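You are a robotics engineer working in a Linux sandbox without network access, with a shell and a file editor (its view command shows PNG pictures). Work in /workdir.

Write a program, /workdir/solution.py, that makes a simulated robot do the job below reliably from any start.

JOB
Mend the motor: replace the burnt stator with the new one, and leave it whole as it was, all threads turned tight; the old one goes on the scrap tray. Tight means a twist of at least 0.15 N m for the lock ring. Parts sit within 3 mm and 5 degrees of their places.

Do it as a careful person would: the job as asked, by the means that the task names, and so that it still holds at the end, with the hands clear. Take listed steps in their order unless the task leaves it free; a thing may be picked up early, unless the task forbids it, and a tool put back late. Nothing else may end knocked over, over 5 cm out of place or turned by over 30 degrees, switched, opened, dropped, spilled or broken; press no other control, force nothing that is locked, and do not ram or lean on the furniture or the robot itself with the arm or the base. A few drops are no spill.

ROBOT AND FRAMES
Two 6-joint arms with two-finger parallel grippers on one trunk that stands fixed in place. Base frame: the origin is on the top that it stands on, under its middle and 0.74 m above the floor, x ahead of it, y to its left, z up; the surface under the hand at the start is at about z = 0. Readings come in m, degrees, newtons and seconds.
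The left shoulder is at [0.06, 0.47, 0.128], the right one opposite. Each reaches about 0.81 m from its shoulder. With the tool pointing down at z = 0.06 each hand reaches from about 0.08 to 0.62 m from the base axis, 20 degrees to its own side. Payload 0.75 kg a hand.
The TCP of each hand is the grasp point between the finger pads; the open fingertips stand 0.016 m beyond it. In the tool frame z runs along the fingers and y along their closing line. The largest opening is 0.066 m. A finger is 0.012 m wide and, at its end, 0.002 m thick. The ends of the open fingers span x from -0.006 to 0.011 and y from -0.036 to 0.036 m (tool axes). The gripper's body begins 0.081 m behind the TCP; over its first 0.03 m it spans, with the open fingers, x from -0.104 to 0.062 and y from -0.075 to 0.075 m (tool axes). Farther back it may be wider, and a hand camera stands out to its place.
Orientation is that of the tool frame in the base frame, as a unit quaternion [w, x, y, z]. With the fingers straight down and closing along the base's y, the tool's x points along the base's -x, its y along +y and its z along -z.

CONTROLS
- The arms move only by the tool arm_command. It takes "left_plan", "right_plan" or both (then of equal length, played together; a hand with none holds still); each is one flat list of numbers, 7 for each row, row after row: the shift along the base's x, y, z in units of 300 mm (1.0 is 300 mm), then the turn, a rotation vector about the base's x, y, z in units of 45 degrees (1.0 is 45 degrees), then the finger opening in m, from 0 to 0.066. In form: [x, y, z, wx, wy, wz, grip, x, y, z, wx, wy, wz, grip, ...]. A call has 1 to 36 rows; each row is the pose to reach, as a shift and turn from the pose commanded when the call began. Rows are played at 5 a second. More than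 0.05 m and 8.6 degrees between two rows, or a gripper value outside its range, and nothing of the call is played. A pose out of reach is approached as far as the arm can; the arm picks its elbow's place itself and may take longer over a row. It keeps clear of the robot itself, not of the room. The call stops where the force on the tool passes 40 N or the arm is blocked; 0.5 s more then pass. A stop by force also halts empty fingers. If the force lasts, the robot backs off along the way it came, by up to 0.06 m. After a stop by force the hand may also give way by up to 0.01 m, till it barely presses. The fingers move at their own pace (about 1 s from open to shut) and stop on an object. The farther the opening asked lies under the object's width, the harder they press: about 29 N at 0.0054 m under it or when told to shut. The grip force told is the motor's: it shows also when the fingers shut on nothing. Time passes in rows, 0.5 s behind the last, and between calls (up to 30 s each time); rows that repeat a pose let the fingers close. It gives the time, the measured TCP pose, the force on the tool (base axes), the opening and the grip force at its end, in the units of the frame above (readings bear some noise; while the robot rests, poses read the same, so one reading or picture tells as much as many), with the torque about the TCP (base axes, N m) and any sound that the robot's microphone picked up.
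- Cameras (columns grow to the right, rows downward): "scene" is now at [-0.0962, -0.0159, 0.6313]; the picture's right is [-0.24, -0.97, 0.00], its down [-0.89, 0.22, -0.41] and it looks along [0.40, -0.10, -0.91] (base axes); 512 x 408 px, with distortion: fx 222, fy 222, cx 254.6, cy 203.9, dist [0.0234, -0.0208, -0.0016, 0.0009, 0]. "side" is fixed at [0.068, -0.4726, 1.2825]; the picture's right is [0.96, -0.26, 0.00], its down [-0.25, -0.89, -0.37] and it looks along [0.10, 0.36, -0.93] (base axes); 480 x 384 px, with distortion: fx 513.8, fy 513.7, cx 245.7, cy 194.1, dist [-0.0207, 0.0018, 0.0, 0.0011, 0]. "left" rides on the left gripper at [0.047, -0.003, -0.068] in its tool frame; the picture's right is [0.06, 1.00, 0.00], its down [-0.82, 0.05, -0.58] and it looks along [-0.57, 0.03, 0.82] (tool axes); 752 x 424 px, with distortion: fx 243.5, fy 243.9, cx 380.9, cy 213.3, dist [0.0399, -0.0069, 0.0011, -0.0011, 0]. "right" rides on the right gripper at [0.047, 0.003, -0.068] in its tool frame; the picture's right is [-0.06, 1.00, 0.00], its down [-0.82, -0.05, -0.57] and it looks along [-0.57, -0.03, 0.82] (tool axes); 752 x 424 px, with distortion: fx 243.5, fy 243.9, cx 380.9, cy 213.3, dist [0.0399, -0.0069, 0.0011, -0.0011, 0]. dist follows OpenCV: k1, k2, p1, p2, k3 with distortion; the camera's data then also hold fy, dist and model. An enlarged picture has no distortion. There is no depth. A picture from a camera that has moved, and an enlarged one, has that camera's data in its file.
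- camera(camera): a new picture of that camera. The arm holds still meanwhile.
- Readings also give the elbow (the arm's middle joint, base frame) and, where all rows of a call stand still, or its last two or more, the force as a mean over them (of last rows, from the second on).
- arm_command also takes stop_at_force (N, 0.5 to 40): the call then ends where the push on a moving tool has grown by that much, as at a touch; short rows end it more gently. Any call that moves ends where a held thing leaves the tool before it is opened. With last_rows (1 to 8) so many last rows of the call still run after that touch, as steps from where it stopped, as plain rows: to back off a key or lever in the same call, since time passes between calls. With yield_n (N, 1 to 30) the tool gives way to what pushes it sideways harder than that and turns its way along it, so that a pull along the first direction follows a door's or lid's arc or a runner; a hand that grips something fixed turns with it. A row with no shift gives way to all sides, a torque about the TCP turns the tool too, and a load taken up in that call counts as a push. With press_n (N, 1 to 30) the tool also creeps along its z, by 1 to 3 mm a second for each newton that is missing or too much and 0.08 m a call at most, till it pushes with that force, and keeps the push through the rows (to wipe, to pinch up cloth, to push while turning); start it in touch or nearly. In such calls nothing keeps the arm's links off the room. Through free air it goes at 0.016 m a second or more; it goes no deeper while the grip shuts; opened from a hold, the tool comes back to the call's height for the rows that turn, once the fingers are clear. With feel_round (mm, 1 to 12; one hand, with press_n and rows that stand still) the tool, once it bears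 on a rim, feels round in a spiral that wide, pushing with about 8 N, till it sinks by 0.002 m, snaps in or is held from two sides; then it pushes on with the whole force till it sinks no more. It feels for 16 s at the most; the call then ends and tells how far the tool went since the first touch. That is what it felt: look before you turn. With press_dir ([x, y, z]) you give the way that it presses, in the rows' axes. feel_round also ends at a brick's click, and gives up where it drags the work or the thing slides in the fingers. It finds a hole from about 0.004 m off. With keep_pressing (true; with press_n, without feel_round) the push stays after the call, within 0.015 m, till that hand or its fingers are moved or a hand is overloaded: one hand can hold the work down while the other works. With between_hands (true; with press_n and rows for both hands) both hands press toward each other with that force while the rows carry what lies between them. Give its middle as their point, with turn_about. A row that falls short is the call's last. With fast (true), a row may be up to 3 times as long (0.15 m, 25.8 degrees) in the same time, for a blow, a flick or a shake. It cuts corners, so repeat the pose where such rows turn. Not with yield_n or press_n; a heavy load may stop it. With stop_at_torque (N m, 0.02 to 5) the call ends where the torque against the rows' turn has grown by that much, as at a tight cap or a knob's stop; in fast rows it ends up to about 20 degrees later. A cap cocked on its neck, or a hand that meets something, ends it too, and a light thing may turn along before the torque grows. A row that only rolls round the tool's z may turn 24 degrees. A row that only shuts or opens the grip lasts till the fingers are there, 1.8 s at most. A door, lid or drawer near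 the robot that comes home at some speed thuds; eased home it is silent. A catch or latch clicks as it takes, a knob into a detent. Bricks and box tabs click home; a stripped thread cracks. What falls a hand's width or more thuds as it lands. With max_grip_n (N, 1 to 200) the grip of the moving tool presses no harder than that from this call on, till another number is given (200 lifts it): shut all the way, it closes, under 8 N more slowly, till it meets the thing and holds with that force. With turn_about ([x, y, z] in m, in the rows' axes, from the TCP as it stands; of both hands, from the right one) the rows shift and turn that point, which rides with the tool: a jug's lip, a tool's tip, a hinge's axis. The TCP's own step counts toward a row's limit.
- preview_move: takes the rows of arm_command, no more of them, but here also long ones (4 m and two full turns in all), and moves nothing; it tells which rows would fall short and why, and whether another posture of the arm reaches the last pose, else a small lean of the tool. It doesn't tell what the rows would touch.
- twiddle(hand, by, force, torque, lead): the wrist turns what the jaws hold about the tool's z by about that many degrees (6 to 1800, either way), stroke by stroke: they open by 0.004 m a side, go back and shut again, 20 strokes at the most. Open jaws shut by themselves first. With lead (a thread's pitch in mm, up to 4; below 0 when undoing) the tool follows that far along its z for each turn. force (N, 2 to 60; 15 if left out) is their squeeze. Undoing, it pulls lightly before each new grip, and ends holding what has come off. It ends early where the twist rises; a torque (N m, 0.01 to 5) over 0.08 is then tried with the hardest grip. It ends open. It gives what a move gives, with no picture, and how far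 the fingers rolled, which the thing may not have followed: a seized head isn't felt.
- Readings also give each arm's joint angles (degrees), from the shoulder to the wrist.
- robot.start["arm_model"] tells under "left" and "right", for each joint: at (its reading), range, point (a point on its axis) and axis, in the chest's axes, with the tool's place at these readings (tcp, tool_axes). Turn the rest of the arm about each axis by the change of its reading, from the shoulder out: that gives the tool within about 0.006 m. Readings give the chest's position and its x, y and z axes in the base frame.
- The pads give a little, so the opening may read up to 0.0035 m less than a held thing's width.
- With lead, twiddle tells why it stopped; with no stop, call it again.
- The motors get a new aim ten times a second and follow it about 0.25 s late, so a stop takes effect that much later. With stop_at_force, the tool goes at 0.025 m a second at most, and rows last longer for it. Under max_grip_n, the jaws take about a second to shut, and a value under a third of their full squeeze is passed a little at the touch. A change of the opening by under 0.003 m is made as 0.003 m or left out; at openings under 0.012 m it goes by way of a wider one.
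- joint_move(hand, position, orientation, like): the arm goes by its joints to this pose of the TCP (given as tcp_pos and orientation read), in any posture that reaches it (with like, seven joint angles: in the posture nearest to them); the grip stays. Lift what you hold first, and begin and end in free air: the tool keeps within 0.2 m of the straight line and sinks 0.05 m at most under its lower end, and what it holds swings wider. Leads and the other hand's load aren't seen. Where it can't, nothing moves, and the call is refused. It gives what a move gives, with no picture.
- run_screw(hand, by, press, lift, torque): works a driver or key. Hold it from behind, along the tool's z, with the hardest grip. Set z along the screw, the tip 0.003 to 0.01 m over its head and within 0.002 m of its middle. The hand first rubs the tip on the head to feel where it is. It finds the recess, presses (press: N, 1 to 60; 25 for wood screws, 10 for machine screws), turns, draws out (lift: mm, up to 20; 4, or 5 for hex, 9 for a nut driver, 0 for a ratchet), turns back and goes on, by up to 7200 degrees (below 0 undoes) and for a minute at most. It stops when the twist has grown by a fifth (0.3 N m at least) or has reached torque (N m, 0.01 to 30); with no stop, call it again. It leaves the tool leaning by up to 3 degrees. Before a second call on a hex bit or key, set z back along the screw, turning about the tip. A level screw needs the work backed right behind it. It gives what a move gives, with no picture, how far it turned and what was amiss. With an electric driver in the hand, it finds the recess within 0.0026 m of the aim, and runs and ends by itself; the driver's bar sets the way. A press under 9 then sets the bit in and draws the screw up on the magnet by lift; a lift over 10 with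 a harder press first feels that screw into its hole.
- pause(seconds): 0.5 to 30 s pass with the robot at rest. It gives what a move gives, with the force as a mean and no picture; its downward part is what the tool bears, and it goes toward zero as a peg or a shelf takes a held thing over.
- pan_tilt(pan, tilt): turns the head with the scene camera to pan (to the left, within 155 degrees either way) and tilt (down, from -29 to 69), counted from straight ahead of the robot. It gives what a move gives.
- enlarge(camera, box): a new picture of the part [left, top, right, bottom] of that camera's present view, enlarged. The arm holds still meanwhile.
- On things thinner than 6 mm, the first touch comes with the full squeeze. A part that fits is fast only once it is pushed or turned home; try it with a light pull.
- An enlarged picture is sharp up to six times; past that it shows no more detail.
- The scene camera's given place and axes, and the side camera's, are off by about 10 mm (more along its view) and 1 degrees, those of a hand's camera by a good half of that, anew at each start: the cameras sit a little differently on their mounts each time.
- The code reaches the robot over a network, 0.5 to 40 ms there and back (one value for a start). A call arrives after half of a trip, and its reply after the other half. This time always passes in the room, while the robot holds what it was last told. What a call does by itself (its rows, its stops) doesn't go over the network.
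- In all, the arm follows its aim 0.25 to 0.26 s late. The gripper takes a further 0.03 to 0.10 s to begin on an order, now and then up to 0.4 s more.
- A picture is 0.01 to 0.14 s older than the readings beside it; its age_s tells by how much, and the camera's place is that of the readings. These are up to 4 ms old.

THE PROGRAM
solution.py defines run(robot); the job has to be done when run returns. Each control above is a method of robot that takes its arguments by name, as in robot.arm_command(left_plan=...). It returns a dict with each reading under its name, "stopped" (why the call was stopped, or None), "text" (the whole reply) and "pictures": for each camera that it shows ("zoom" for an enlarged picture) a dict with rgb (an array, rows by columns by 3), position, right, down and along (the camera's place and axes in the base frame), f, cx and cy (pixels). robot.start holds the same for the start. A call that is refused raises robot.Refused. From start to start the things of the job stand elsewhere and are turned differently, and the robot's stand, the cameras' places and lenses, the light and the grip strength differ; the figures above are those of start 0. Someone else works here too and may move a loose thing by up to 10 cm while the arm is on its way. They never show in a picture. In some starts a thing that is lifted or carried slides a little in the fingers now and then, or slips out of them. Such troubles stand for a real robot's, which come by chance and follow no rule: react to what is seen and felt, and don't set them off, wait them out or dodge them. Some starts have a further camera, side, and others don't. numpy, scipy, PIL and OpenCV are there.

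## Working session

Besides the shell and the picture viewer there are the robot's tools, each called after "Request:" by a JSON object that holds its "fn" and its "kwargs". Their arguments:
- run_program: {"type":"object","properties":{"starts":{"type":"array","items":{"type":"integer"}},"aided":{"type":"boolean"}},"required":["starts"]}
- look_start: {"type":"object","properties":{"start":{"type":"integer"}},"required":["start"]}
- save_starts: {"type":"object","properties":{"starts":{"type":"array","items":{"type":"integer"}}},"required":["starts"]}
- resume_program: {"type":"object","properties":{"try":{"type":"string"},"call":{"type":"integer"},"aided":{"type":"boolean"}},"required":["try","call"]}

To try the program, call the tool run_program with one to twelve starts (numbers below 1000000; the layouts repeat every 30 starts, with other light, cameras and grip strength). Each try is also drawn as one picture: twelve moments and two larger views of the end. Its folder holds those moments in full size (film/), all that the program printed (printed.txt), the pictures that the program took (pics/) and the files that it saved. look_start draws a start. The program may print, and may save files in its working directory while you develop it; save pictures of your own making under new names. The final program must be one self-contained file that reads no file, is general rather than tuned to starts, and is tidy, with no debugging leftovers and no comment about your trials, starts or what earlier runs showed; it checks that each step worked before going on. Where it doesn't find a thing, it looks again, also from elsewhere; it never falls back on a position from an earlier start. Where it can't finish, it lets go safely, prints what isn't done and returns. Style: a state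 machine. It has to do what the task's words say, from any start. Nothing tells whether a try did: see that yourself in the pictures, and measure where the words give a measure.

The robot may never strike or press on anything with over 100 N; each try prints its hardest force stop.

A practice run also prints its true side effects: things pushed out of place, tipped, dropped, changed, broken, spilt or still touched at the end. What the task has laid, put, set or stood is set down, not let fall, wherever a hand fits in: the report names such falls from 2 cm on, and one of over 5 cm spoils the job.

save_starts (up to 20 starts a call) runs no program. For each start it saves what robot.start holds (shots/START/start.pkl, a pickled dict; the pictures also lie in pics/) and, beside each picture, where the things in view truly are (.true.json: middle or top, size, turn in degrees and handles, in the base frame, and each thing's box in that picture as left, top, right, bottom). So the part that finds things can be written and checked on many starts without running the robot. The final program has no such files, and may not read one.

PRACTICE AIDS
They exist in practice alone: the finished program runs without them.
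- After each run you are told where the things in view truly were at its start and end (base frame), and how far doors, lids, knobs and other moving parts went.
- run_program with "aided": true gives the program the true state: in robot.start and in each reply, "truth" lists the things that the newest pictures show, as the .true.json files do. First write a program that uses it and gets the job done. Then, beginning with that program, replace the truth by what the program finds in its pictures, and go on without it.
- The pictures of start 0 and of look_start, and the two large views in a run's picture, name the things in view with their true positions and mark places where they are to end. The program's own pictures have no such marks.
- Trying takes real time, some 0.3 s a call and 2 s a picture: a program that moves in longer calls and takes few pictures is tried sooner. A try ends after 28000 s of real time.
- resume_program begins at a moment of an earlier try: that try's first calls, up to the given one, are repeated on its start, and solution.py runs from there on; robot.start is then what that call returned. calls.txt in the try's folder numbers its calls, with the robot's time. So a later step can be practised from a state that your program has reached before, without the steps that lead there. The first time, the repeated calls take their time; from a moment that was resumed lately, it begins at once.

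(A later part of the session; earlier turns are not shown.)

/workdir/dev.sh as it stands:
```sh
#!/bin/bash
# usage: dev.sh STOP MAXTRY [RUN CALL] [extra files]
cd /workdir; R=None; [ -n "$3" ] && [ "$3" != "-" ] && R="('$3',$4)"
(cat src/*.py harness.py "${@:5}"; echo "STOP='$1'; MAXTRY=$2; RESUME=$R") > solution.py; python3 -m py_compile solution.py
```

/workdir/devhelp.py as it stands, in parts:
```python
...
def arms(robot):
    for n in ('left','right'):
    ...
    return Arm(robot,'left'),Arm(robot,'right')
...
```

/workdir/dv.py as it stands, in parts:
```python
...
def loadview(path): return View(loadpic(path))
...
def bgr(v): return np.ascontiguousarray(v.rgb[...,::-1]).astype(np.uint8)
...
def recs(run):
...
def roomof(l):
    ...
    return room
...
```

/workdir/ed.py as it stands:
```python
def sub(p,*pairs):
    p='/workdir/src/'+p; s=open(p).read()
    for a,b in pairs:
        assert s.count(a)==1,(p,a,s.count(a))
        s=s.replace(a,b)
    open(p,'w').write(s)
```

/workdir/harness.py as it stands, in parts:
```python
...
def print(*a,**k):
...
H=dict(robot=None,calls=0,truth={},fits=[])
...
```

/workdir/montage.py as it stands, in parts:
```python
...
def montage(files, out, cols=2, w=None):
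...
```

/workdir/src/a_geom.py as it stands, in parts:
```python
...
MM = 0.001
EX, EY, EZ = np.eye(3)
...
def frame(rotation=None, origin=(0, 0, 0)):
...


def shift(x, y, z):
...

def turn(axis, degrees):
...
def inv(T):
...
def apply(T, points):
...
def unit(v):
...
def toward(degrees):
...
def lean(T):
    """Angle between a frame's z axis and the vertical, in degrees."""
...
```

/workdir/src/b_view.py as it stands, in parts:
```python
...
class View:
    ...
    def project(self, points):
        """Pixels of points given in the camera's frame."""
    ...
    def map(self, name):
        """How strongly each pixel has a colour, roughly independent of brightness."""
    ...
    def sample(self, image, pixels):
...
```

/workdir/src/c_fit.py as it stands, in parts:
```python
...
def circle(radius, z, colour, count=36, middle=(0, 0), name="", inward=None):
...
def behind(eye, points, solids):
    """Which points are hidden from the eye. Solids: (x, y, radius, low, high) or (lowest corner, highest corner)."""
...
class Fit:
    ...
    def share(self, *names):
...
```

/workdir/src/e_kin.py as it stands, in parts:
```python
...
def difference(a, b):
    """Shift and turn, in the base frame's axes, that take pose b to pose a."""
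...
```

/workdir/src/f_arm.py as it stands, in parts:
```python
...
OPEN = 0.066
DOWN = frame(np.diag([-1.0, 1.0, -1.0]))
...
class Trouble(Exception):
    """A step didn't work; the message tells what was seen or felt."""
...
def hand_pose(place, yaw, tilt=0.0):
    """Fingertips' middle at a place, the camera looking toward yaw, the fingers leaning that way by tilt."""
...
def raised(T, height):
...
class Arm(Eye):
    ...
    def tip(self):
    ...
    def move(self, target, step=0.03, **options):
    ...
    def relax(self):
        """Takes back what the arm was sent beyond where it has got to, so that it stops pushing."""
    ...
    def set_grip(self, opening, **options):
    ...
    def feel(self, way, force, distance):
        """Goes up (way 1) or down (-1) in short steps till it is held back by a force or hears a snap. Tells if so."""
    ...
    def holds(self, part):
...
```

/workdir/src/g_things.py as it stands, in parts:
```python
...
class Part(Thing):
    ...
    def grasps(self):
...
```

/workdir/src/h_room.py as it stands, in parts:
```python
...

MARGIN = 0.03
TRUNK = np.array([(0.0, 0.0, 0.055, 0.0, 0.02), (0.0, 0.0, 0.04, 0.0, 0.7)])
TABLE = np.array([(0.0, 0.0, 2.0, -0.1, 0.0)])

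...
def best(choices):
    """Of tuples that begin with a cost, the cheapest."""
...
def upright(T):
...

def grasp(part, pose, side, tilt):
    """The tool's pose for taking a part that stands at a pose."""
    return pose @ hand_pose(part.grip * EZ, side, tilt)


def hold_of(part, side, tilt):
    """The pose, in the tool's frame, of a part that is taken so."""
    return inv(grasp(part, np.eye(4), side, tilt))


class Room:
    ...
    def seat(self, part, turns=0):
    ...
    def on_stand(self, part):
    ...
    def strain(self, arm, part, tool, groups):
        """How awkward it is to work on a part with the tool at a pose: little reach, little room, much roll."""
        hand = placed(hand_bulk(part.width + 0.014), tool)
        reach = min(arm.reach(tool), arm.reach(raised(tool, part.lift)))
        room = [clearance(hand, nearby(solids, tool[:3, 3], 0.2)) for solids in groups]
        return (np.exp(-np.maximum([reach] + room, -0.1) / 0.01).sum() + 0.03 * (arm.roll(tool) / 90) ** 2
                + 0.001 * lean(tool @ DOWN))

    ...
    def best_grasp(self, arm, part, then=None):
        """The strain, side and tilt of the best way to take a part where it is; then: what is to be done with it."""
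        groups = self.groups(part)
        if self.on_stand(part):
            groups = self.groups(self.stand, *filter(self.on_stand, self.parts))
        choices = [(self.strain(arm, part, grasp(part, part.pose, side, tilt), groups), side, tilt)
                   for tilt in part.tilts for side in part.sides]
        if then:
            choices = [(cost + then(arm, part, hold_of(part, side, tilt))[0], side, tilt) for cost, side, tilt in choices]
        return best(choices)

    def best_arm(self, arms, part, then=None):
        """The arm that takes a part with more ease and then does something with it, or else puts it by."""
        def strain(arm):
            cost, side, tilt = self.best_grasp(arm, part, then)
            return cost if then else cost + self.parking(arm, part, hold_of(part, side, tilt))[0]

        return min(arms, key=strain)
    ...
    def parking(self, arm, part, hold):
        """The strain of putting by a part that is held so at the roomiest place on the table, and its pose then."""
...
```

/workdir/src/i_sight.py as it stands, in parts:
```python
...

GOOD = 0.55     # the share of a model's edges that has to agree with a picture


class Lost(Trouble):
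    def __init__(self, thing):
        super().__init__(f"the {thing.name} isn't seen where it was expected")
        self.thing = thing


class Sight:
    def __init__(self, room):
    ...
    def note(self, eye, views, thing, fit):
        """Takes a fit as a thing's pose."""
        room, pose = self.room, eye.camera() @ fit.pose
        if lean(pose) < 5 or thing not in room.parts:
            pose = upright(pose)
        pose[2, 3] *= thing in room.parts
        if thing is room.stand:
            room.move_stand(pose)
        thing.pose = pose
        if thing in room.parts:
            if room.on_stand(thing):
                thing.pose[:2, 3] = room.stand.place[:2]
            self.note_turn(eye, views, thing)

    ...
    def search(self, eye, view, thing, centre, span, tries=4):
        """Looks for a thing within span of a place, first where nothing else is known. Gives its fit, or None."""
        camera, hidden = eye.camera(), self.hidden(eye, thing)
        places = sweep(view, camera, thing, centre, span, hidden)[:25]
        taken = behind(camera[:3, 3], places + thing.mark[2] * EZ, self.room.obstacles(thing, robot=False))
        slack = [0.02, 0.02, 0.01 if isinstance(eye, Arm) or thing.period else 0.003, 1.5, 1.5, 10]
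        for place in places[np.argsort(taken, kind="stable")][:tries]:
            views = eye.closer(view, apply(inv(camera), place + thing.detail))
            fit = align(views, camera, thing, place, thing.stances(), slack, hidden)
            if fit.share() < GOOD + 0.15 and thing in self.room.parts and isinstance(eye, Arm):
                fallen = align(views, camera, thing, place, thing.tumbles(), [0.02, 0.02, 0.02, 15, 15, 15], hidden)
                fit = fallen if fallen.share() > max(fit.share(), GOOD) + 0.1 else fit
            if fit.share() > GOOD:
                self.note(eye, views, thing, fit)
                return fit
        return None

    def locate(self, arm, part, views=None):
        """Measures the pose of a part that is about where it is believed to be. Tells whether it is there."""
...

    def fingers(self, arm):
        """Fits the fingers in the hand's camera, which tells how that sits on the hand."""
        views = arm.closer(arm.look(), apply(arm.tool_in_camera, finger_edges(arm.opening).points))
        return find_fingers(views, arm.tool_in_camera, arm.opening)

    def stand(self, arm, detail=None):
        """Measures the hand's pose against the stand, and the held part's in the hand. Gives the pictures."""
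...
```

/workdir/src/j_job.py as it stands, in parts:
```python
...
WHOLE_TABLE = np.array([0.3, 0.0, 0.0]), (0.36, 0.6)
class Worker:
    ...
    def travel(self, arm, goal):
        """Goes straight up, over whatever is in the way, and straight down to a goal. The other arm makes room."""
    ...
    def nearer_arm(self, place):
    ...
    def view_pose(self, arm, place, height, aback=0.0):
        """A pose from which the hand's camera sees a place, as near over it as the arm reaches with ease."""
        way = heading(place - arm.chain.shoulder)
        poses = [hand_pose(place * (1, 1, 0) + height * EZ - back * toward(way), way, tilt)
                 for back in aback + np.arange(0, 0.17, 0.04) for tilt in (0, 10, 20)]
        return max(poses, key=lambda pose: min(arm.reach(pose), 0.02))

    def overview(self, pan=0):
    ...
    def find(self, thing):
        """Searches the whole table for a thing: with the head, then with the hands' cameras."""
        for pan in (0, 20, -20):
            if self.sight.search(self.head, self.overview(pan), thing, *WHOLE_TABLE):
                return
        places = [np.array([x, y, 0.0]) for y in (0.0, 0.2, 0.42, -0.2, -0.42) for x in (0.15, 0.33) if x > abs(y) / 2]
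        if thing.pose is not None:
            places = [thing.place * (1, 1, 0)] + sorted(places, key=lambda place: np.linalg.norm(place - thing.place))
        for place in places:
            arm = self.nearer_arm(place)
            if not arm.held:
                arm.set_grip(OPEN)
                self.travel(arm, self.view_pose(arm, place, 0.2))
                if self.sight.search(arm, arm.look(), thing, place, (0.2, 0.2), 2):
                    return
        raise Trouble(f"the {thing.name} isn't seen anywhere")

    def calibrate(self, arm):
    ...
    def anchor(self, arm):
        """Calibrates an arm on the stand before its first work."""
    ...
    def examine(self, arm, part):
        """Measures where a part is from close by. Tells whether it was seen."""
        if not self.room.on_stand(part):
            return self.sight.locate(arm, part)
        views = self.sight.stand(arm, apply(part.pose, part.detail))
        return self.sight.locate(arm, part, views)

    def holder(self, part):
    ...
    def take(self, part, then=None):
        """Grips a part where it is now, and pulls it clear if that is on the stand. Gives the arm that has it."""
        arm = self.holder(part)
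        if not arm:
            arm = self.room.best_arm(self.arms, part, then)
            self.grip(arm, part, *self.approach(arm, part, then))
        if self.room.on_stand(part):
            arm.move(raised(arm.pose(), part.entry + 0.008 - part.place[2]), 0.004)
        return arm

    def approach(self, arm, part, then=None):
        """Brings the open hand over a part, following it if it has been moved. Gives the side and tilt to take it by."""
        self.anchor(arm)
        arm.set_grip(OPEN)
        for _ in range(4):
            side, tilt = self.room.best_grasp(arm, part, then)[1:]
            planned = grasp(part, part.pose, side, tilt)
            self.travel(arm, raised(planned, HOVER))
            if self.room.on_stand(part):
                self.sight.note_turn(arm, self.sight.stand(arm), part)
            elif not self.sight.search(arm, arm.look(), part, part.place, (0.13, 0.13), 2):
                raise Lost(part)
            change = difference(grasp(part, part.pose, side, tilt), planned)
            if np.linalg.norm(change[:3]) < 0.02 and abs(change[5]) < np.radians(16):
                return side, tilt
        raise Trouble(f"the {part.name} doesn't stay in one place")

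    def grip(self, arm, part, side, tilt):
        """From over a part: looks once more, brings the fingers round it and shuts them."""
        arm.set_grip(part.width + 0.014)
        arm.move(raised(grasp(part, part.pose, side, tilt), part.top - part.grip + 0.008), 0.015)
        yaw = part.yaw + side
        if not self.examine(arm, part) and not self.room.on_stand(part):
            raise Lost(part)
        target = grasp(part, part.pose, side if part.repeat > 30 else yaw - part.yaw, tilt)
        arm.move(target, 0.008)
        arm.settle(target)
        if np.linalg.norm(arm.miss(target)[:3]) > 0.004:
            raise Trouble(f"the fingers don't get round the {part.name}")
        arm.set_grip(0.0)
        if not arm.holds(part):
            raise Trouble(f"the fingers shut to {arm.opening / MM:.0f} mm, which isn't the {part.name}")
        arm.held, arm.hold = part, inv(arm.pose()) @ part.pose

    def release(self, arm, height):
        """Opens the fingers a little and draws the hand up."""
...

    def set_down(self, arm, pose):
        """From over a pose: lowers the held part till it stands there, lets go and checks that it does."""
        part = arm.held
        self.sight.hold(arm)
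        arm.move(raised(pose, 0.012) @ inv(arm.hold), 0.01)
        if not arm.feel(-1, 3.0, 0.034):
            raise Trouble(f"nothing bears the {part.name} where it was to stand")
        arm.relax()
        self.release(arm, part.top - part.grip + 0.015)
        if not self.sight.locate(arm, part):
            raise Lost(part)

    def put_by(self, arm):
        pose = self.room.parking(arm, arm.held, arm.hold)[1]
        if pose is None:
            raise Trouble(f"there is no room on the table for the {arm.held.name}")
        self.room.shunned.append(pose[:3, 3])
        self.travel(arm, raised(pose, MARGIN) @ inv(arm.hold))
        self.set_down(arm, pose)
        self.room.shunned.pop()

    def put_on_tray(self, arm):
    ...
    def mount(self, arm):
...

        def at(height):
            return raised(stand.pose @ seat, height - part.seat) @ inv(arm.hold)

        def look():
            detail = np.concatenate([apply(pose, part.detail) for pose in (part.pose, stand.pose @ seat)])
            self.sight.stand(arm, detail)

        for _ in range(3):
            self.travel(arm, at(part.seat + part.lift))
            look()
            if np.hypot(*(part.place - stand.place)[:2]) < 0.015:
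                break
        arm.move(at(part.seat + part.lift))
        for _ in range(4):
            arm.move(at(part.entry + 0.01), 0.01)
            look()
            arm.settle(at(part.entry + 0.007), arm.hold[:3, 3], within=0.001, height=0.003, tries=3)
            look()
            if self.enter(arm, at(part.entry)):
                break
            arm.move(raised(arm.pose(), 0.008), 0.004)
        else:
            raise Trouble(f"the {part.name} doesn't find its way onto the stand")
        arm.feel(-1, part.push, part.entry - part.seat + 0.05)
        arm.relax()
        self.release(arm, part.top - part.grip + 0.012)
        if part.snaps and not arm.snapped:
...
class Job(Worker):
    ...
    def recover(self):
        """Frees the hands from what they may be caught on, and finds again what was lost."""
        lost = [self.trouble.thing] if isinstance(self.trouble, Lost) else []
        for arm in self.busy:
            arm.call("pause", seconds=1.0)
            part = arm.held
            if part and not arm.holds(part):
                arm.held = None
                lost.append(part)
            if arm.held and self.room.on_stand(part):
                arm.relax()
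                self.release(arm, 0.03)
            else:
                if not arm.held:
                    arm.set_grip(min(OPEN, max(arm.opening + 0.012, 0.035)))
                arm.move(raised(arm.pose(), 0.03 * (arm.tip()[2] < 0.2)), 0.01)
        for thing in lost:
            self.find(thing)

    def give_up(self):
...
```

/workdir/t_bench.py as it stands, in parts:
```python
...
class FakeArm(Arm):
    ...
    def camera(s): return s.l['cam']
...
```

View /workdir/v/a.png

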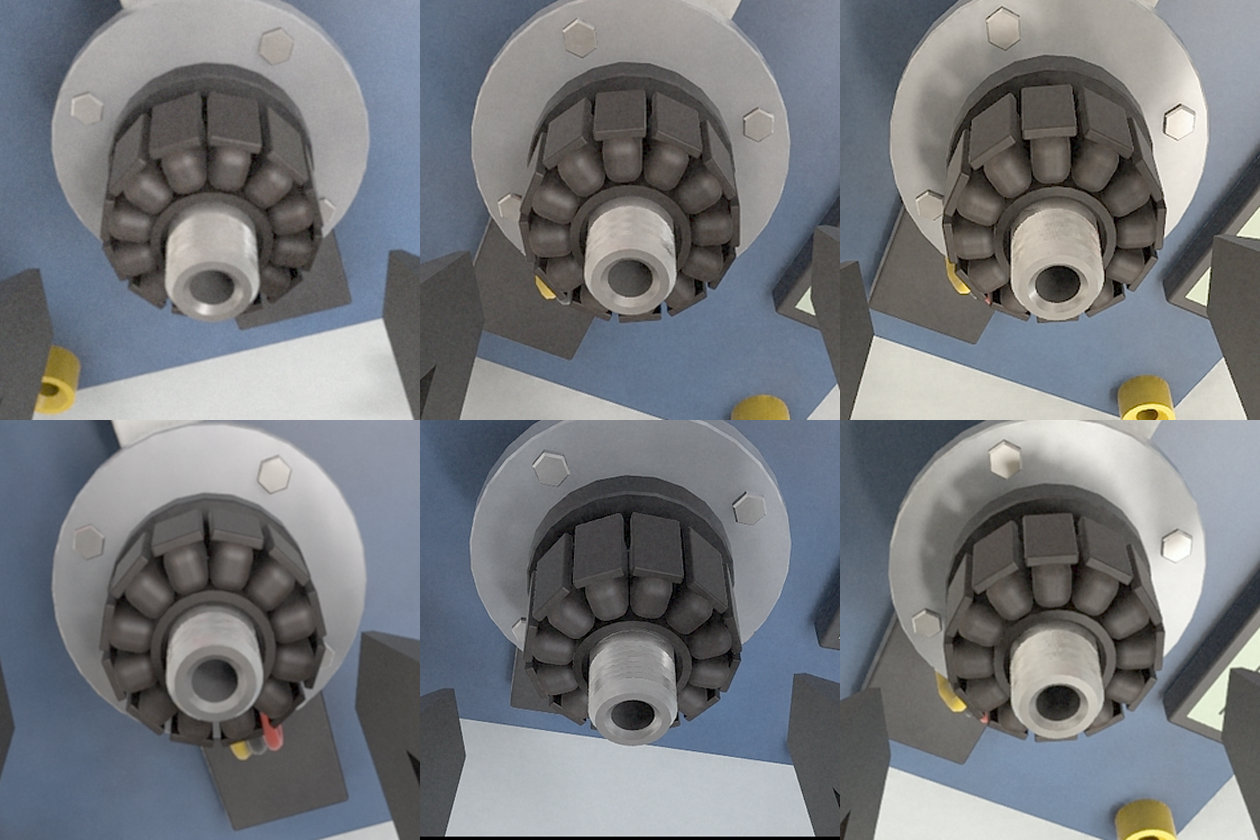

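```bash
cd /workdir && cat > e1.py <<'E'
from ed import sub
sub('h_room.py',
('''MARGIN = 0.03
''','''MARGIN = 0.03
LEAN = 35       # degrees by which a hand can lean with its fingertips at the table
'''),
('''def grasp(part, pose, side, tilt):
    """The tool's pose for taking a part that stands at a pose."""
    return pose @ hand_pose(part.grip * EZ, side, tilt)


def hold_of(part, side, tilt):
    """The pose, in the tool's frame, of a part that is taken so."""
    return inv(grasp(part, np.eye(4), side, tilt))
''','''def levelled(T):
    """The pose of a lying part, rolled about its axis till its x axis is level."""
    across = unit(np.cross(EZ, T[:3, 2]))
    return frame(np.column_stack([across, np.cross(T[:3, 2], across), T[:3, 2]]), T[:3, 3])


def grasp(part, pose, side, tilt):
    """The tool's pose for taking a part that stands or lies at a pose."""
    if abs(tilt) > LEAN:
        return pose @ hand_pose(part.belly * EZ, side, tilt) @ shift(0, 0, 0.005)
    return pose @ hand_pose(part.grip * EZ, side, tilt)


def hold_of(part, side, tilt):
    """The pose, in the tool's frame, of a part that is taken so; of a lying one, once it is stood up."""
    return inv(grasp(part, np.eye(4), side, np.clip(tilt, -LEAN, LEAN)))
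'''),
('''                + 0.001 * lean(tool @ DOWN))''','''                + np.interp(lean(tool @ DOWN), (0, LEAN, 180), (0, 0.035, 20)))'''),
('''                   for tilt in part.tilts for side in part.sides]
        if then:
''','''                   for side, tilt in part.grasps()]
        if then and not part.lies:
'''),
('''            return cost if then else cost + self.parking(arm, part, hold_of(part, side, tilt))[0]
''','''            return cost if then and not part.lies else cost + self.parking(arm, part, hold_of(part, side, tilt))[0]
'''),
)
sub('i_sight.py',
('''            pose = upright(pose)
        pose[2, 3] *= thing in room.parts
''','''            pose = upright(pose)
        elif lean(pose) > 50:
            pose = levelled(pose)
        pose[2, 3] *= thing in room.parts
'''),
('''                thing.pose[:2, 3] = room.stand.place[:2]
''','''                thing.pose[:3, 3] = (*room.stand.place[:2], max(thing.place[2], thing.seat))
'''),
('''        for place in places[np.argsort(taken, kind="stable")][:tries]:
''','''        found = []
        for place in places[np.argsort(taken, kind="stable")][:tries]:
'''),
('''                fit = fallen if fallen.share() > max(fit.share(), GOOD) + 0.1 else fit
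            if fit.share() > GOOD:
                self.note(eye, views, thing, fit)
                return fit
        return None
''','''                fit = fallen if fallen.share() > SURE else fit
            if fit.share() > GOOD:
                found.append((-fit.share(), views, fit))
            if fit.share() > SURE:
                break
        if not found:
            return None
        _, views, fit = best(found)
        self.note(eye, views, thing, fit)
        return fit
'''),
('''GOOD = 0.55     # the share of a model's edges that has to agree with a picture
''','''GOOD = 0.55     # the share of a model's edges that has to agree with a picture
SURE = 0.8      # the share that leaves no doubt
'''),
('''    def fingers(self, arm):
''','''    def tube_covered(self, arm, view):
        """Whether something dark hides the foot of the stand's bright tube, as the burnt stator does."""
        T = inv(arm.camera()) @ self.room.stand.pose
        front = 0.0055 * unit(inv(T)[:3, 3] * (1, 1, 0))
        pixels = view.project(apply(T, front + np.array([0.063, 0.065, 0.067, 0.081, 0.083, 0.085])[:, None] * EZ))
        foot, top = view.sample(view.map("dark"), pixels).reshape(2, 3).mean(1)
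        return foot > 0.7 * top

    def fingers(self, arm):
'''),
)
sub('j_job.py',
('''        poses = [hand_pose(place * (1, 1, 0) + height * EZ - back * toward(way), way, tilt)
                 for back in aback + np.arange(0, 0.17, 0.04) for tilt in (0, 10, 20)]
''','''        poses = [hand_pose(place * (1, 1, 0) + height * EZ + ahead * EX - back * toward(way), way, tilt)
                 for ahead in (0, 0.04, 0.08, 0.12) for back in aback + np.array([0, 0.04, 0.08, 0.12, 0.16, -0.04, -0.08])
                 for tilt in (0, 10, 20)]
'''),
('''        """Searches the whole table for a thing: with the head, then with the hands' cameras."""
        for pan in (0, 20, -20):
            if self.sight.search(self.head, self.overview(pan), thing, *WHOLE_TABLE):
                return
        places = [np.array([x, y, 0.0]) for y in (0.0, 0.2, 0.42, -0.2, -0.42) for x in (0.15, 0.33) if x > abs(y) / 2]
        if thing.pose is not None:
            places = [thing.place * (1, 1, 0)] + sorted(places, key=lambda place: np.linalg.norm(place - thing.place))
        for place in places:
            arm = self.nearer_arm(place)
            if not arm.held:
                arm.set_grip(OPEN)
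                self.travel(arm, self.view_pose(arm, place, 0.2))
                if self.sight.search(arm, arm.look(), thing, place, (0.2, 0.2), 2):
                    return
        raise Trouble(f"the {thing.name} isn't seen anywhere")
''','''        """Searches for a thing: where it last was, with the head, then all over the table with the hands' cameras."""
        last = WHOLE_TABLE[0] if thing.pose is None else thing.place * (1, 1, 0)
        if thing.pose is not None and (self.back_on_stand(thing) or self.scan(thing, last)):
            return
        for pan in (0, 20, -20):
            if self.sight.search(self.head, self.overview(pan), thing, *WHOLE_TABLE) and self.scan(thing, thing.place):
                return
        places = [np.array([x, y, 0.0]) for y in (0.0, 0.2, 0.42, -0.2, -0.42) for x in (0.15, 0.33) if x > abs(y) / 2]
        if not any(self.scan(thing, place) for place in sorted(places, key=lambda place: np.linalg.norm(place - last))):
            raise Trouble(f"the {thing.name} isn't seen anywhere")

    def scan(self, thing, place):
        """Looks for a thing on the table round a place, with the nearer hand's camera. Tells whether it is there."""
        arm = self.nearer_arm(place)
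        if self.room.stand.pose is not None and thing is not self.room.stand:
            self.anchor(arm)
        self.travel(arm, self.view_pose(arm, place, 0.2, 0.04))
        return bool(self.sight.search(arm, arm.look(), thing, place * (1, 1, 0), (0.2, 0.2)))

    def back_on_stand(self, part):
        """Looks whether a part that was lost over the stand has fallen onto it."""
        room, arm = self.room, self.nearer_arm(part.place)
        if part not in room.parts or np.hypot(*(part.place - room.stand.place)[:2]) > 0.04:
            return False
        part.pose = shift(*room.seat(part)[:3, 3]) @ turn(EZ, part.yaw)
        self.approach(arm, part)
        if self.examine(arm, part):
            return True
        part.pose[2, 3] = 0.0
        return False
'''),
('''        return self.sight.locate(arm, part, views)
''','''        return self.sight.tube_covered(arm, views[-1]) if part is self.room.old else self.sight.locate(arm, part, views)
'''),
('''        arm = self.holder(part)
        if not arm:
            arm = self.room.best_arm(self.arms, part, then)
            self.grip(arm, part, *self.approach(arm, part, then))
        if self.room.on_stand(part):
''','''        for _ in range(3):
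            arm = self.holder(part)
            if not arm:
                arm = self.room.best_arm(self.arms, part, then)
                self.grip(arm, part, *self.approach(arm, part, then))
            if lean(DOWN @ arm.hold) < LEAN + 10:
                break
            self.stand_up(arm)
        else:
            raise Trouble(f"the {part.name} doesn't stay upright")
        if self.room.on_stand(part):
'''),
('''            elif not self.sight.search(arm, arm.look(), part, part.place, (0.13, 0.13), 2):
                raise Lost(part)
            change = difference(grasp(part, part.pose, side, tilt), planned)
            if np.linalg.norm(change[:3]) < 0.02 and abs(change[5]) < np.radians(16):
''','''            elif not (lean(part.pose) > 5 and self.sight.locate(arm, part)
                      or self.sight.search(arm, arm.look(), part, part.place, (0.13, 0.13), 2)):
                raise Lost(part)
            change = difference(grasp(part, part.pose, side, tilt), planned)
            if np.linalg.norm(change[:3]) < 0.02 and np.linalg.norm(change[3:]) < np.radians(16):
'''),
('''side if part.repeat > 30 else yaw - part.yaw, tilt)''','''side if part.repeat > 30 or part.lies else yaw - part.yaw, tilt)'''),
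('''            raise Trouble(f"the fingers shut to {arm.opening / MM:.0f} mm, which isn't the {part.name}")
''','''            raise Lost(part, f"isn't between the fingers, which shut to {arm.opening / MM:.0f} mm")
'''),
('''    def set_down(self, arm, pose):
        """From over a pose: lowers the held part till it stands there, lets go and checks that it does."""
        part = arm.held
        self.sight.hold(arm)
        arm.move(raised(pose, 0.012) @ inv(arm.hold), 0.01)
        if not arm.feel(-1, 3.0, 0.034):
            raise Trouble(f"nothing bears the {part.name} where it was to stand")
        arm.relax()
        self.release(arm, part.top - part.grip + 0.015)
        if not self.sight.locate(arm, part):
            raise Lost(part)

    def put_by(self, arm):
        pose = self.room.parking(arm, arm.held, arm.hold)[1]
        if pose is None:
            raise Trouble(f"there is no room on the table for the {arm.held.name}")
        self.room.shunned.append(pose[:3, 3])
        self.travel(arm, raised(pose, MARGIN) @ inv(arm.hold))
        self.set_down(arm, pose)
        self.room.shunned.pop()
''','''    def lower(self, arm):
        """Lowers the held part till something bears it, and lets go."""
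        part = arm.held
        if not arm.feel(-1, 3.0, 0.036):
            raise Trouble(f"nothing bears the {part.name} where it was to stand")
        arm.relax()
        self.release(arm, part.top - part.grip + 0.015)

    def set_down(self, arm, pose):
        """From over a pose: sets the held part down there and checks that it stands."""
        part = arm.held
        self.sight.hold(arm)
        arm.move(raised(pose, 0.012) @ inv(arm.hold), 0.01)
        self.lower(arm)
        if not self.sight.locate(arm, part):
            raise Lost(part)

    def free_place(self, arm, hold):
        pose = self.room.parking(arm, arm.held, hold)[1]
        if pose is None:
            raise Trouble(f"there is no room on the table for the {arm.held.name}")
        return pose

    def put_by(self, arm):
        pose = self.free_place(arm, arm.hold)
        self.room.shunned.append(pose[:3, 3])
        self.travel(arm, raised(pose, MARGIN) @ inv(arm.hold))
        self.set_down(arm, pose)
        self.room.shunned.pop()

    def stand_up(self, arm):
        """Sets a part that was taken lying down with a leaning hand, so that it tips onto its underside."""
        part = arm.held
        hold = hold_of(part, 90, -np.sign(arm.hold[0, 2]) * LEAN)
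        pose = self.free_place(arm, hold)
        self.travel(arm, raised(pose, MARGIN) @ inv(hold))
        self.lower(arm)
        part.pose = pose
'''),
('''            if part and not arm.holds(part):
                arm.held = None
''','''            if part and not arm.holds(part):
                arm.held, part.pose = None, upright(raised(part.pose, -part.place[2]))
'''),
('''                    arm.set_grip(min(OPEN, max(arm.opening + 0.012, 0.035)))
                arm.move(raised(arm.pose(), 0.03 * (arm.tip()[2] < 0.2)), 0.01)
''','''                    arm.set_grip(min(OPEN, max(arm.opening + 0.012, 0.035)))
                arm.move(raised(arm.pose(), 0.03 * (arm.tip()[2] < 0.2)), 0.01)
                if not arm.held:
                    arm.set_grip(OPEN)
'''),
)
sub('i_sight.py',
('''    def __init__(self, thing):
        super().__init__(f"the {thing.name} isn't seen where it was expected")
''','''    def __init__(self, thing, how="isn't seen where it was expected"):
        super().__init__(f"the {thing.name} {how}")
'''))
E
python3 e1.py && cat > t_x.py <<'E'
from t_bench import *
out=collections.defaultdict(list)
for run in sorted(glob.glob('runs/034*')):
    for l in recs(run):
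        if l['tag']!='stand': continue
        room=roomof(l); on={p.name for p in room.parts if room.on_stand(p)}
        if on-{'burnt stator'}: continue
        v=loadview(l['files'][-1]); T=inv(l['cam'])@room.stand.pose
        if any(p.pose is not None and np.hypot(*(p.place-room.stand.place)[:2])<.02 and p.place[2]>.08 for p in room.parts): continue
        front = 0.0055 * unit(inv(T)[:3, 3] * (1, 1, 0))
        pixels = v.project(apply(T, front + np.array([0.063, 0.065, 0.067, 0.081, 0.083, 0.085])[:, None] * EZ))
        foot, top = v.sample(v.map("dark"), pixels).reshape(2, 3).mean(1)
        out[bool(on),len(l['files'])].append(round(float(foot/top),2))
for k,v in out.items(): print(k,v)
E
python3 t_x.py
```

```text
(True, 1) [0.65, 0.46, 0.63, 0.64, 0.71, 0.59, 0.53, 0.38, 0.64, 0.62, 0.7, 0.55, 0.54, 0.56, 0.58, 0.48]
(True, 2) [0.35, 0.63, 0.69, 0.34, 0.26, 0.61, 0.49, 0.7, 0.63, 0.59, 0.65, 0.53]
(False, 1) [0.71, 0.75, 0.76, 0.68]
```

```bash
cd /workdir && cat > t_x.py <<'E'
from t_bench import *
ims=[]
for run in sorted(glob.glob('runs/034*')):
    n=0
    for l in recs(run):
        if l['tag']!='stand': continue
        room=roomof(l); on={p.name for p in room.parts if room.on_stand(p)}
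        if on or n or len(l['files'])<2: continue
        v=loadview(l['files'][-1]); T=inv(l['cam'])@room.stand.pose; n=1
        front = 0.0055 * unit(inv(T)[:3, 3] * (1, 1, 0))
        pixels = v.project(apply(T, front + np.array([0.063, 0.065, 0.067, 0.081, 0.083, 0.085])[:, None] * EZ))
        im=bgr(v)
        for p in pixels: cv2.circle(im,tuple(int(x) for x in p),1,(0,0,255),-1)
        c=v.project(apply(T,[0,0,.07])).astype(int); r=int(v.focal[0]*.03/apply(T,[0,0,.07])[2])
        ims.append(cv2.copyMakeBorder(im,r,r,r,r,0)[c[1]:c[1]+2*r,c[0]:c[0]+2*r])
montage(ims[:6],'v/a.png',3,330)
E
python3 t_x.py
```

```text
(no output)
```

View /workdir/v/a.png

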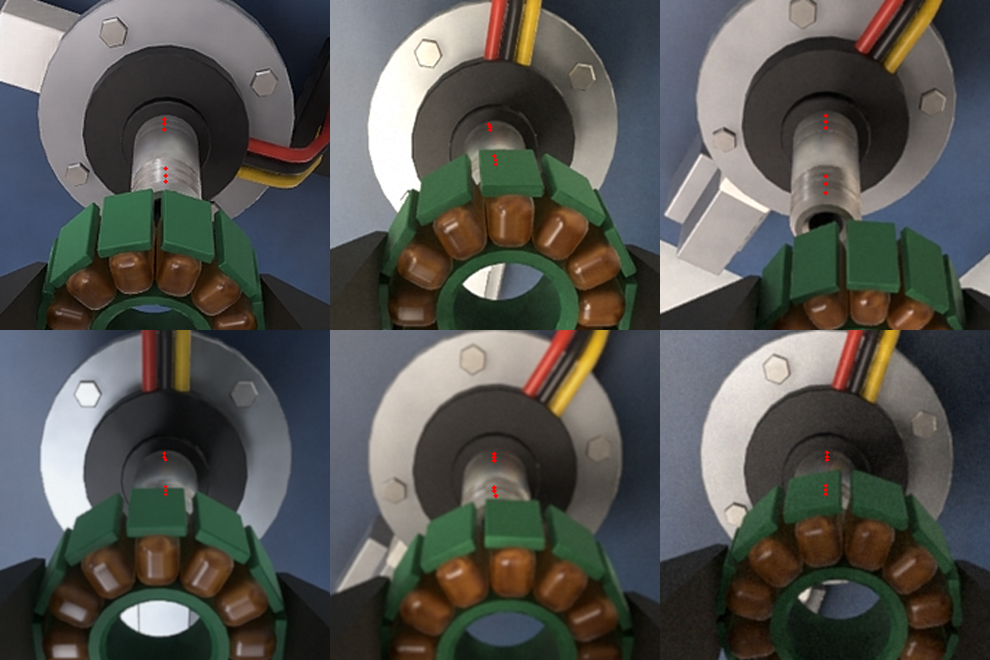

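```bash
cd /workdir && cat > t_x.py <<'E'
from t_bench import *
out=collections.defaultdict(list)
for run in sorted(glob.glob('runs/03[24]*')):
    for l in recs(run):
        if l['tag']!='stand': continue
        room=roomof(l); on={p.name for p in room.parts if room.on_stand(p)}
        if on-{'burnt stator'}: continue
        v=loadview(l['files'][-1]); T=inv(l['cam'])@room.stand.pose
        front = 0.0055 * unit(inv(T)[:3, 3] * (1, 1, 0))
        P=front + np.array([0.069, 0.070, 0.071, 0.081, 0.082, 0.083])[:, None] * EZ
        if any(p.pose is not None and p.place[2]>.08 and behind(apply(inv(p.pose),l['cam'][:3,3]),apply(inv(p.pose)@room.stand.pose,P),p.bulk).any() for p in room.parts): continue
        foot, top = v.sample(v.map("dark"), v.project(apply(T,P))).reshape(2, 3).mean(1)
        out[bool(on),len(l['files'])].append(round(float(foot/top),2))
for k,v in out.items(): print(k,sorted(v))
E
python3 t_x.py
```

```text
(True, 1) [0.34, 0.36, 0.43, 0.45, 0.47, 0.49, 0.52, 0.53, 0.54, 0.58, 0.59, 0.59, 0.61, 0.61, 0.62, 0.62, 0.62, 0.63, 0.63, 0.65]
(True, 2) [0.32, 0.38, 0.39, 0.42, 0.44, 0.48, 0.48, 0.49, 0.51, 0.57, 0.57, 0.59, 0.61, 0.62, 0.75]
(False, 1) [0.82, 0.85, 0.89, 0.9, 0.93]
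(False, 2) [0.84, 0.87, 0.9, 1.0, 1.02, 1.04, 1.05, 1.09]
```

```bash
cd /workdir && python3 - <<'E'
from ed import sub
sub('i_sight.py',('np.array([0.063, 0.065, 0.067, 0.081, 0.083, 0.085])','np.array([0.069, 0.07, 0.071, 0.081, 0.082, 0.083])'),
('''        foot, top = view.sample(view.map("dark"), pixels).reshape(2, 3).mean(1)
        return foot > 0.7 * top''','''        middle, top = -view.sample(view.map("dark"), pixels).reshape(2, 3).mean(1)
        return middle < 0.79 * top'''),('hides the foot of','hides the middle of'))
E
./dev.sh FIT_STATOR 5 034_start9 170
```

```text
(no output)
```

Request:
{"fn": "resume_program", "kwargs": {"try": "034_start9", "call": 170, "aided": true}}

```text
start 9: the program ran to its end; ended at 320 s after 53 calls; force stops 0; side effects: none; picture: runs/036_start9/film.png
truly, at the start (base frame, m): thrust stand middle [0.221, -0.063, 0.043], turned -103.0 degrees; new stator middle [0.255, 0.213, 0.012], turned -96.0 degrees; lock ring middle [0.221, -0.063, 0.08], turned -103.0 degrees; propeller rotor middle [0.221, -0.063, 0.087], turned -103.0 degrees; wire guard middle [0.221, -0.063, 0.085], turned -103.0 degrees; scrap tray top [0.25, -0.29, 0.004], turned -124.0 degrees; motor leaflet middle [0.484, -0.07, 0.133], turned -87.0 degrees; scrap tray middle [0.25, -0.29, 0.014], turned -124.0 degrees; spares tray middle [0.255, 0.213, 0.007], turned -96.0 degrees
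truly, at the end (base frame, m): thrust stand middle [0.221, -0.063, 0.043], turned -103.0 degrees; new stator middle [0.255, 0.213, 0.012], turned -96.0 degrees; lock ring middle [0.306, -0.2, 0.005], turned -87.0 degrees; propeller rotor middle [0.057, -0.232, 0.027], turned 18.0 degrees; wire guard middle [0.416, -0.488, 0.073], turned -138.0 degrees; burnt stator middle [0.25, -0.29, 0.012], turned -120.0 degrees; scrap tray top [0.25, -0.29, 0.004], turned -124.0 degrees; scrap tray middle [0.25, -0.29, 0.014], turned -124.0 degrees; motor leaflet middle [0.484, -0.07, 0.133], turned -87.0 degrees; spares tray middle [0.255, 0.213, 0.007], turned -96.0 degrees
Trying to put the burnt stator on the scrap tray: the right arm was stopped: stopped in row 10 (right hand): the held thing left the tool; the commanded pose is now the measured one.
!== FIT_STATOR call 223 t=319.5 real 83s cpu 10s
```

```bash
cd /workdir && cut -c1-200 runs/036_start9/log.txt | head -40; sed -n '/== ROTOR_OFF/,/== RING_OFF/p' runs/034_start9/log.txt | cut -c1-200; ./dev.sh FIT_STATOR 5 034_start10 184
```

```text
== SCRAP_STATOR call 170 t=None real 0s cpu 1s
  [173] fly: miss [-2.8 -1.5  3.1] r tip=[217.2 -68.5 114.1] roll=8 lean=[-1.5  1.1] F=[-2.5 -6.6 -1.8] w=0.0659
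  [174] stand: 0.93/2 corr [-0.2 -2.6 -0.1] [ 0.2  0.3 -0. ] thrust stand [214.4 -69.9   0. ] yaw -12.9
  [178] stand: 0.90/2 corr [ 0.1  0.3 -0.5] [-0.  -0.   0.1] thrust stand [214.4 -69.9   0. ] yaw -12.9
  [180] grip: tilt 0 hold [ 0.1 -0.4 -1.3] r tip=[214.  -69.7  65.9] roll=8 lean=[0.3 0. ] F=[1.6 4.  7.2] w=0.0296 part=[214.4 -69.9  62.2] lean 0.0 yaw -12.9
      [181] stopped in row 10 (right hand): the held thing left the tool; the commanded pose is now the measured one None
Trying to put the burnt stator on the scrap tray: the right arm was stopped: stopped in row 10 (right hand): the held thing left the tool; the commanded pose is now the measured one.
== RECOVER call 181 t=275.9 real 24s cpu 5s
  [188] fly: miss [-0.6  1.6  0.5] r tip=[215.1 -71.5 116.7] roll=8 lean=[-0.2  0.1] F=[1.5 3.1 2.4] w=0.0659
  [189] stand: 0.92/2 corr [-0.   0.1  0.6] [ 0.1 -0.  -0. ] thrust stand [214.4 -69.9   0. ] yaw -12.9
  [191] stand: 0.91/2 corr [ 0.1 -0.2 -0.4] [ 0.  0. -0.] thrust stand [214.4 -69.9   0. ] yaw -12.9
== SCRAP_STATOR call 191 t=284.5 real 33s cpu 5s
  [193] fly: miss [ 0.8 -0.4 -3. ] r tip=[213.6 -69.5 120.2] roll=8 lean=[ 0.3 -0.1] F=[-2.9 -6.4 -1.9] w=0.0659
  [194] stand: 0.91/2 corr [-0.1 -0.1  0.5] [-0.1 -0.   0. ] thrust stand [214.4 -69.9   0. ] yaw -12.9
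  [198] stand: 0.84/2 corr [-0.1 -0.1 -0.8] [-0.1  0.1  0. ] thrust stand [214.4 -69.9   0. ] yaw -12.9
  [201] grip: tilt 0 hold [-1.6 -0.7 -0.7] r tip=[213.3 -71.3  66.5] roll=8 lean=[0.2 0.4] F=[-0.3 -1.7  1.4] w=0.0296 part=[214.4 -69.9  62.2] lean 0.0 yaw -12.8
  [204] fly: miss [-0.1 -0.1 -9.8] r tip=[ 251.1 -289.2  139.8] roll=-0 lean=[-0.4 -0.6] F=[4.8 3.3 0.7] w=0.0293 part=[ 252.8 -288.6  135.5] lean 1.2 yaw -46.5
  [206] search: right True 0.96/33 scrap tray [ 248.1 -296.8   -0. ] yaw -33.4 moved [ 4.4 -0.6 -0. ]
  [208] fly: miss [ 0.1 -0.2  0.1] r tip=[ 246.9 -297.9   68.2] roll=32 lean=[0.3 0.4] F=[ 0.4 -0.7  1.7] w=0.0293 part=[ 248.  -296.6   63.9] lean 0.1 yaw -14.8
  [210] hold: 0.91 [0.5 0.6 0.4] [ 0.5  0.3 -0. ] r tip=[ 246.9 -297.9   68.2] roll=32 lean=[0.3 0.4] F=[ 0.4 -0.7  1.7] w=0.0293 part=[ 247.3 -296.9   63.5] lean 0.4 yaw -14.8
  [218] feel: True 14.2:2 12.8:2 10.8:2 8.5:2 6.6:2 5.1:5 5.1:11
  [221] release: r tip=[ 246.8 -297.1   10.3] roll=32 lean=[1.1 0. ] F=[-0.7  0.2 -3.9] w=0.0293 part=[ 247.2 -296.     5.6] lean 0.4 yaw -15.3
  [223] locate: True 0.98/1 burnt stator [ 247.5 -296.1    4.8] yaw -15.3 moved [ 0.4 -0.1 -0.8]
!== FIT_STATOR call 223 t=319.5 real 83s cpu 10s
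  believed thrust stand [214.4 -69.9   0. ] yaw -12.9
  believed scrap tray [ 248.1 -296.8   -0. ] yaw -33.4
  believed spares tray [249.4 208.3   0. ] yaw 0.0
  believed leaflet [390. -80.   0.] yaw 3.0
  believed wire guard [ 419.9 -488.3    0.8] yaw -47.6
  believed rotor [ 132.4 -201.    -1.2] yaw -165.6
  believed lock ring [ 301.2 -202.     1.3] yaw -4.3
  believed burnt stator [ 247.5 -296.1    4.8] yaw -15.3
  believed new stator [249.4 208.3   0. ] yaw -2.8
== ROTOR_OFF call 46 t=68.8 real 128s cpu 12s
  [50] fly: miss [-4.8  1.5 -0.5] r tip=[219.2 -71.4 155. ] roll=-82 lean=[-1.8 -1.1] F=[-3.  -7.1 -2.4] w=0.0659
  [51] stand: 0.96/2 corr [ 0.3  1.1 -0.3] [ 0.1  0.2 -0.1] thrust stand [214.4 -69.9   0. ] yaw -12.9
  [55] stand: 0.90/2 corr [-0.4 -0.1  0.2] [0.1 0.  0. ] thrust stand [214.4 -69.9   0. ] yaw -12.9
  [55] locate: True 0.96/1 rotor [214.4 -69.9  60.2] yaw 77.2 moved [0.  0.  0.2]
  [58] grip: tilt 0 hold [ 0.4  0.1 -0.7] r tip=[214.8 -70.1 104. ] roll=-81 lean=[ 0.2 -0.3] F=[ 0.9 -0.1  4.3] w=0.0168 part=[214.4 -69.9  60.2] lean 0.0 yaw 77.2
      [59] heard: pop 'pop'
  [62] fly: miss [-1.3 -0.5 -0.9] r tip=[ 133.9 -198.6   74.8] roll=30 lean=[ 0.4 -0.3] F=[1.8 2.6 0.1] w=0.0168 part=[ 133.8 -199.1   30.9] lean 0.2 yaw -165.3
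  [64] hold: 0.98 [-0.  -0.   0.2] [-0.2 -0.2 -0. ] r tip=[ 133.9 -198.6   74.8] roll=30 lean=[ 0.4 -0.3] F=[1.8 2.6 0.1] w=0.0168 part=[ 133.8 -199.    30.7] lean 0.4 yaw -165.3
  [71] feel: True 7.1:2 5.4:2 2.6:2 0.9:2 -1.2:2 -1.2:12
  [74] release: r tip=[ 132.1 -200.2   43.4] roll=29 lean=[-0.1  0.4] F=[-0.5 -2.  -3.5] w=0.0168 part=[ 132.4 -201.1   -0.7] lean 0.5 yaw -165.4
  [76] locate: True 0.84/1 rotor [ 132.4 -201.    -1.2] yaw -165.6 moved [-0.1  0.1 -0.6]
== RING_OFF call 76 t=110.3 real 195s cpu 16s
```

Request:
{"fn": "resume_program", "kwargs": {"try": "034_start10", "call": 184, "aided": true}}

```text
start 10: the program ran to its end; ended at 346 s after 60 calls; force stops 0; side effects: none; picture: runs/037_start10/film.png
truly, at the start (base frame, m): thrust stand middle [0.26, 0.037, 0.043], turned -93.0 degrees; new stator middle [0.275, 0.28, 0.012], turned -125.0 degrees; lock ring middle [0.26, 0.037, 0.08], turned -93.0 degrees; propeller rotor middle [0.26, 0.037, 0.087], turned -93.0 degrees; wire guard middle [0.26, 0.037, 0.085], turned -93.0 degrees; burnt stator middle [0.26, 0.037, 0.069], turned -93.0 degrees; scrap tray top [0.287, -0.206, 0.004], turned -98.0 degrees; spares tray middle [0.275, 0.28, 0.007], turned -125.0 degrees; motor leaflet middle [0.516, -0.086, 0.133], turned -93.0 degrees; scrap tray middle [0.287, -0.206, 0.014], turned -98.0 degrees
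truly, at the end (base frame, m): thrust stand middle [0.26, 0.039, 0.043], turned -92.0 degrees; new stator middle [0.275, 0.28, 0.012], turned -125.0 degrees; lock ring middle [0.403, 0.249, 0.005], turned -171.0 degrees; propeller rotor middle [0.158, 0.186, 0.027], turned 159.0 degrees; wire guard middle [0.43, 0.454, 0.073], turned -52.0 degrees; burnt stator middle [0.288, -0.206, 0.012], turned 7.0 degrees; scrap tray top [0.287, -0.206, 0.004], turned -98.0 degrees; scrap tray middle [0.287, -0.206, 0.014], turned -98.0 degrees; motor leaflet middle [0.516, -0.086, 0.133], turned -93.0 degrees; spares tray middle [0.275, 0.28, 0.007], turned -125.0 degrees
Trying to put the burnt stator on the scrap tray: the right arm was stopped: stopped in row 7 (right hand): the held thing left the tool; the commanded pose is now the measured one.
!== FIT_STATOR call 244 t=345.8 real 95s cpu 13s
```

```bash
cd /workdir && cut -c1-190 runs/037_start10/log.txt | head -32; grep -rl preview_move --include=*.py . | head; cat > x_reach.py <<'E'
def custom(job):
    R=H['robot']
    for arm in job.arms[::-1]:
        s=-np.sign(arm.chain.shoulder[1]); here=arm.chain.pose(arm.joints)
        for z in (0.01,0.17):
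          print('!',arm.name,z)
          for way in (-100,-80,-60,60,70,78,84,90,100,110,125) if arm.name=='right' else (-80,78,90,100):
            out=''; why=set()
            for r in np.arange(0.12,0.5,0.04):
                T=hand_pose(arm.chain.shoulder*(1,1,0)+r*toward(s*way)+z*EZ,s*way)
                mid=hand_pose(arm.chain.shoulder*(1,1,0)+0.28*toward(s*way)+0.17*EZ,s*way)
                rows=[]
                for P in (mid,T):
                    m=difference(P,here); rows+=[*(m[:3]/.3),*(np.degrees(m[3:])/45),.066]
                t=R.preview_move(**{arm.name+'_plan':[float(x) for x in rows]})['text']
                print(arm.name,z,way,round(r,2),t[:300].replace('\n',' | '))
E
./dev.sh END 4 - - x_reach.py
```

```text
== SCRAP_STATOR call 184 t=None real 0s cpu 1s
  [186] fly: miss [-6.   4.3 -3.6] l tip=[376.  465.8 253.6] roll=2 lean=[2.2 1.9] F=[-5.4 -1.6 -4.4] w=0.0381
  [189] fly: miss [-0.8  0.  -1.4] r tip=[238.   28.9 211.4] roll=-0 lean=[  0.  -19.8] F=[-0.7 -4.  -4. ] w=0.066
  [190] stand: 0.92/5 corr [-21.7 -12.4   1.1] [-0.3 -0.4  3.4] thrust stand [237.2  28.9  -0. ] yaw -2.3
  [193] fly: miss [-0.4  1.1  1.2] r tip=[237.6  27.8 116. ] roll=3 lean=[  0.  -10.1] F=[-0.1  0.8  2.1] w=0.066
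  [194] stand: 0.92/2 corr [-0.1 -0.9 -0.2] [ 0.   0.2 -0.1] thrust stand [237.2  28.9  -0. ] yaw -2.3
  [198] stand: 0.90/2 corr [ 0.1  0.  -0.2] [-0.1 -0.   0.1] thrust stand [237.2  28.9  -0. ] yaw -2.3
  [200] grip: tilt 10 hold [-1.7 -0.1 -1.5] r tip=[236.7  27.6  65.5] roll=2 lean=[ 0.  -9.7] F=[-1.3 -5.6  1.4] w=0.029 part=[237.2  28.9  62.2] lean 0.0 yaw -2.3
      [203] stopped in row 7 (right hand): the held thing left the tool; the commanded pose is now the measured one None
Trying to put the burnt stator on the scrap tray: the right arm was stopped: stopped in row 7 (right hand): the held thing left the tool; the commanded pose is now the measured one.
== RECOVER call 203 t=303.2 real 38s cpu 5s
  [209] fly: miss [ 0.9 -1.3 -2.2] r tip=[ 178.3 -133.7  202.2] roll=-0 lean=[ 0.1 -0.1] F=[0.8 4.  0.2] w=0.066
  [211] search: right True 0.90/6 burnt stator [ 187.2 -105.7    1.7] yaw -5.9 moved [-5.4 -8.4  1.7]
== SCRAP_STATOR call 211 t=310.9 real 46s cpu 6s
  [214] fly: miss [-1.5 -0.  -0.1] r tip=[ 188.7 -105.7   56.7] roll=32 lean=[  0. -10.] F=[0.8 0.3 2.7] w=0.066
  [217] search: right True 0.22/96 burnt stator [ 186.3 -104.6    1.8] yaw -5.4 moved [-1.   1.2  0.1]
  [221] locate: True 0.82/1 burnt stator [ 185.9 -104.6    0.6] yaw -5.4 moved [-0.4  0.  -1.1]
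  [224] grip: tilt 10 hold [-0.3 -1.1 -0.4] r tip=[ 184.8 -105.     5.2] roll=32 lean=[  0.3 -10. ] F=[0.2 0.  3.3] w=0.0295 part=[ 185.9 -104.6    0.6] lean 0.0 yaw -5.4
  [226] fly: miss [ 0.3 -2.8 -4.8] r tip=[ 245.8 -233.9  134.8] roll=-1 lean=[-1.3 -0.1] F=[3.3 3.8 0.2] w=0.0294 part=[ 246.4 -235.1  130.3] lean 10.1 yaw -53.3
  [228] search: right True 0.98/33 scrap tray [ 270.7 -216.2   -0. ] yaw -7.9 moved [ 5.9 -2.9 -0. ]
  [230] fly: miss [-0.7  0.4 -0.6] r tip=[ 270.2 -216.6   69.2] roll=28 lean=[ 0.4 -9.8] F=[ 0.5 -0.3  2.6] w=0.0294 part=[ 271.4 -216.6   64.6] lean 0.3 yaw -29.8
  [232] hold: 0.91 [-0.5  1.   0.2] [ 0.  -0.1 -0. ] r tip=[ 270.2 -216.6   69.2] roll=28 lean=[ 0.4 -9.8] F=[ 0.5 -0.3  2.6] w=0.0294 part=[ 270.5 -215.9   64.5] lean 0.2 yaw -29.8
  [239] feel: True 13.1:2 11.8:2 9.2:2 7.8:1 5.4:3 4.6:8
  [242] release: r tip=[ 269.7 -216.3    9.7] roll=28 lean=[  0.2 -10.3] F=[ 2.5  1.1 -1.7] w=0.0294 part=[ 270.  -215.6    5.1] lean 0.4 yaw -29.7
  [244] locate: True 0.84/1 burnt stator [ 270.  -215.9    4.8] yaw -29.7 moved [-0.  -0.4 -0.3]
!== FIT_STATOR call 244 t=345.8 real 95s cpu 13s
  believed thrust stand [237.2  28.9  -0. ] yaw -2.3
  believed scrap tray [ 270.7 -216.2   -0. ] yaw -7.9
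  believed spares tray [250.5 273.4   0. ] yaw 0.0
  believed leaflet [400. -80.   0.] yaw -3.0
  believed wire guard [460.  429.9  -3.1] yaw 38.8
  believed rotor [137.6 180.2  -1. ] yaw -21.4
./runs/011_start19/solution.py
./runs/008_start19/solution.py
./runs/028_start1/solution.py
./runs/009_start19/solution.py
```

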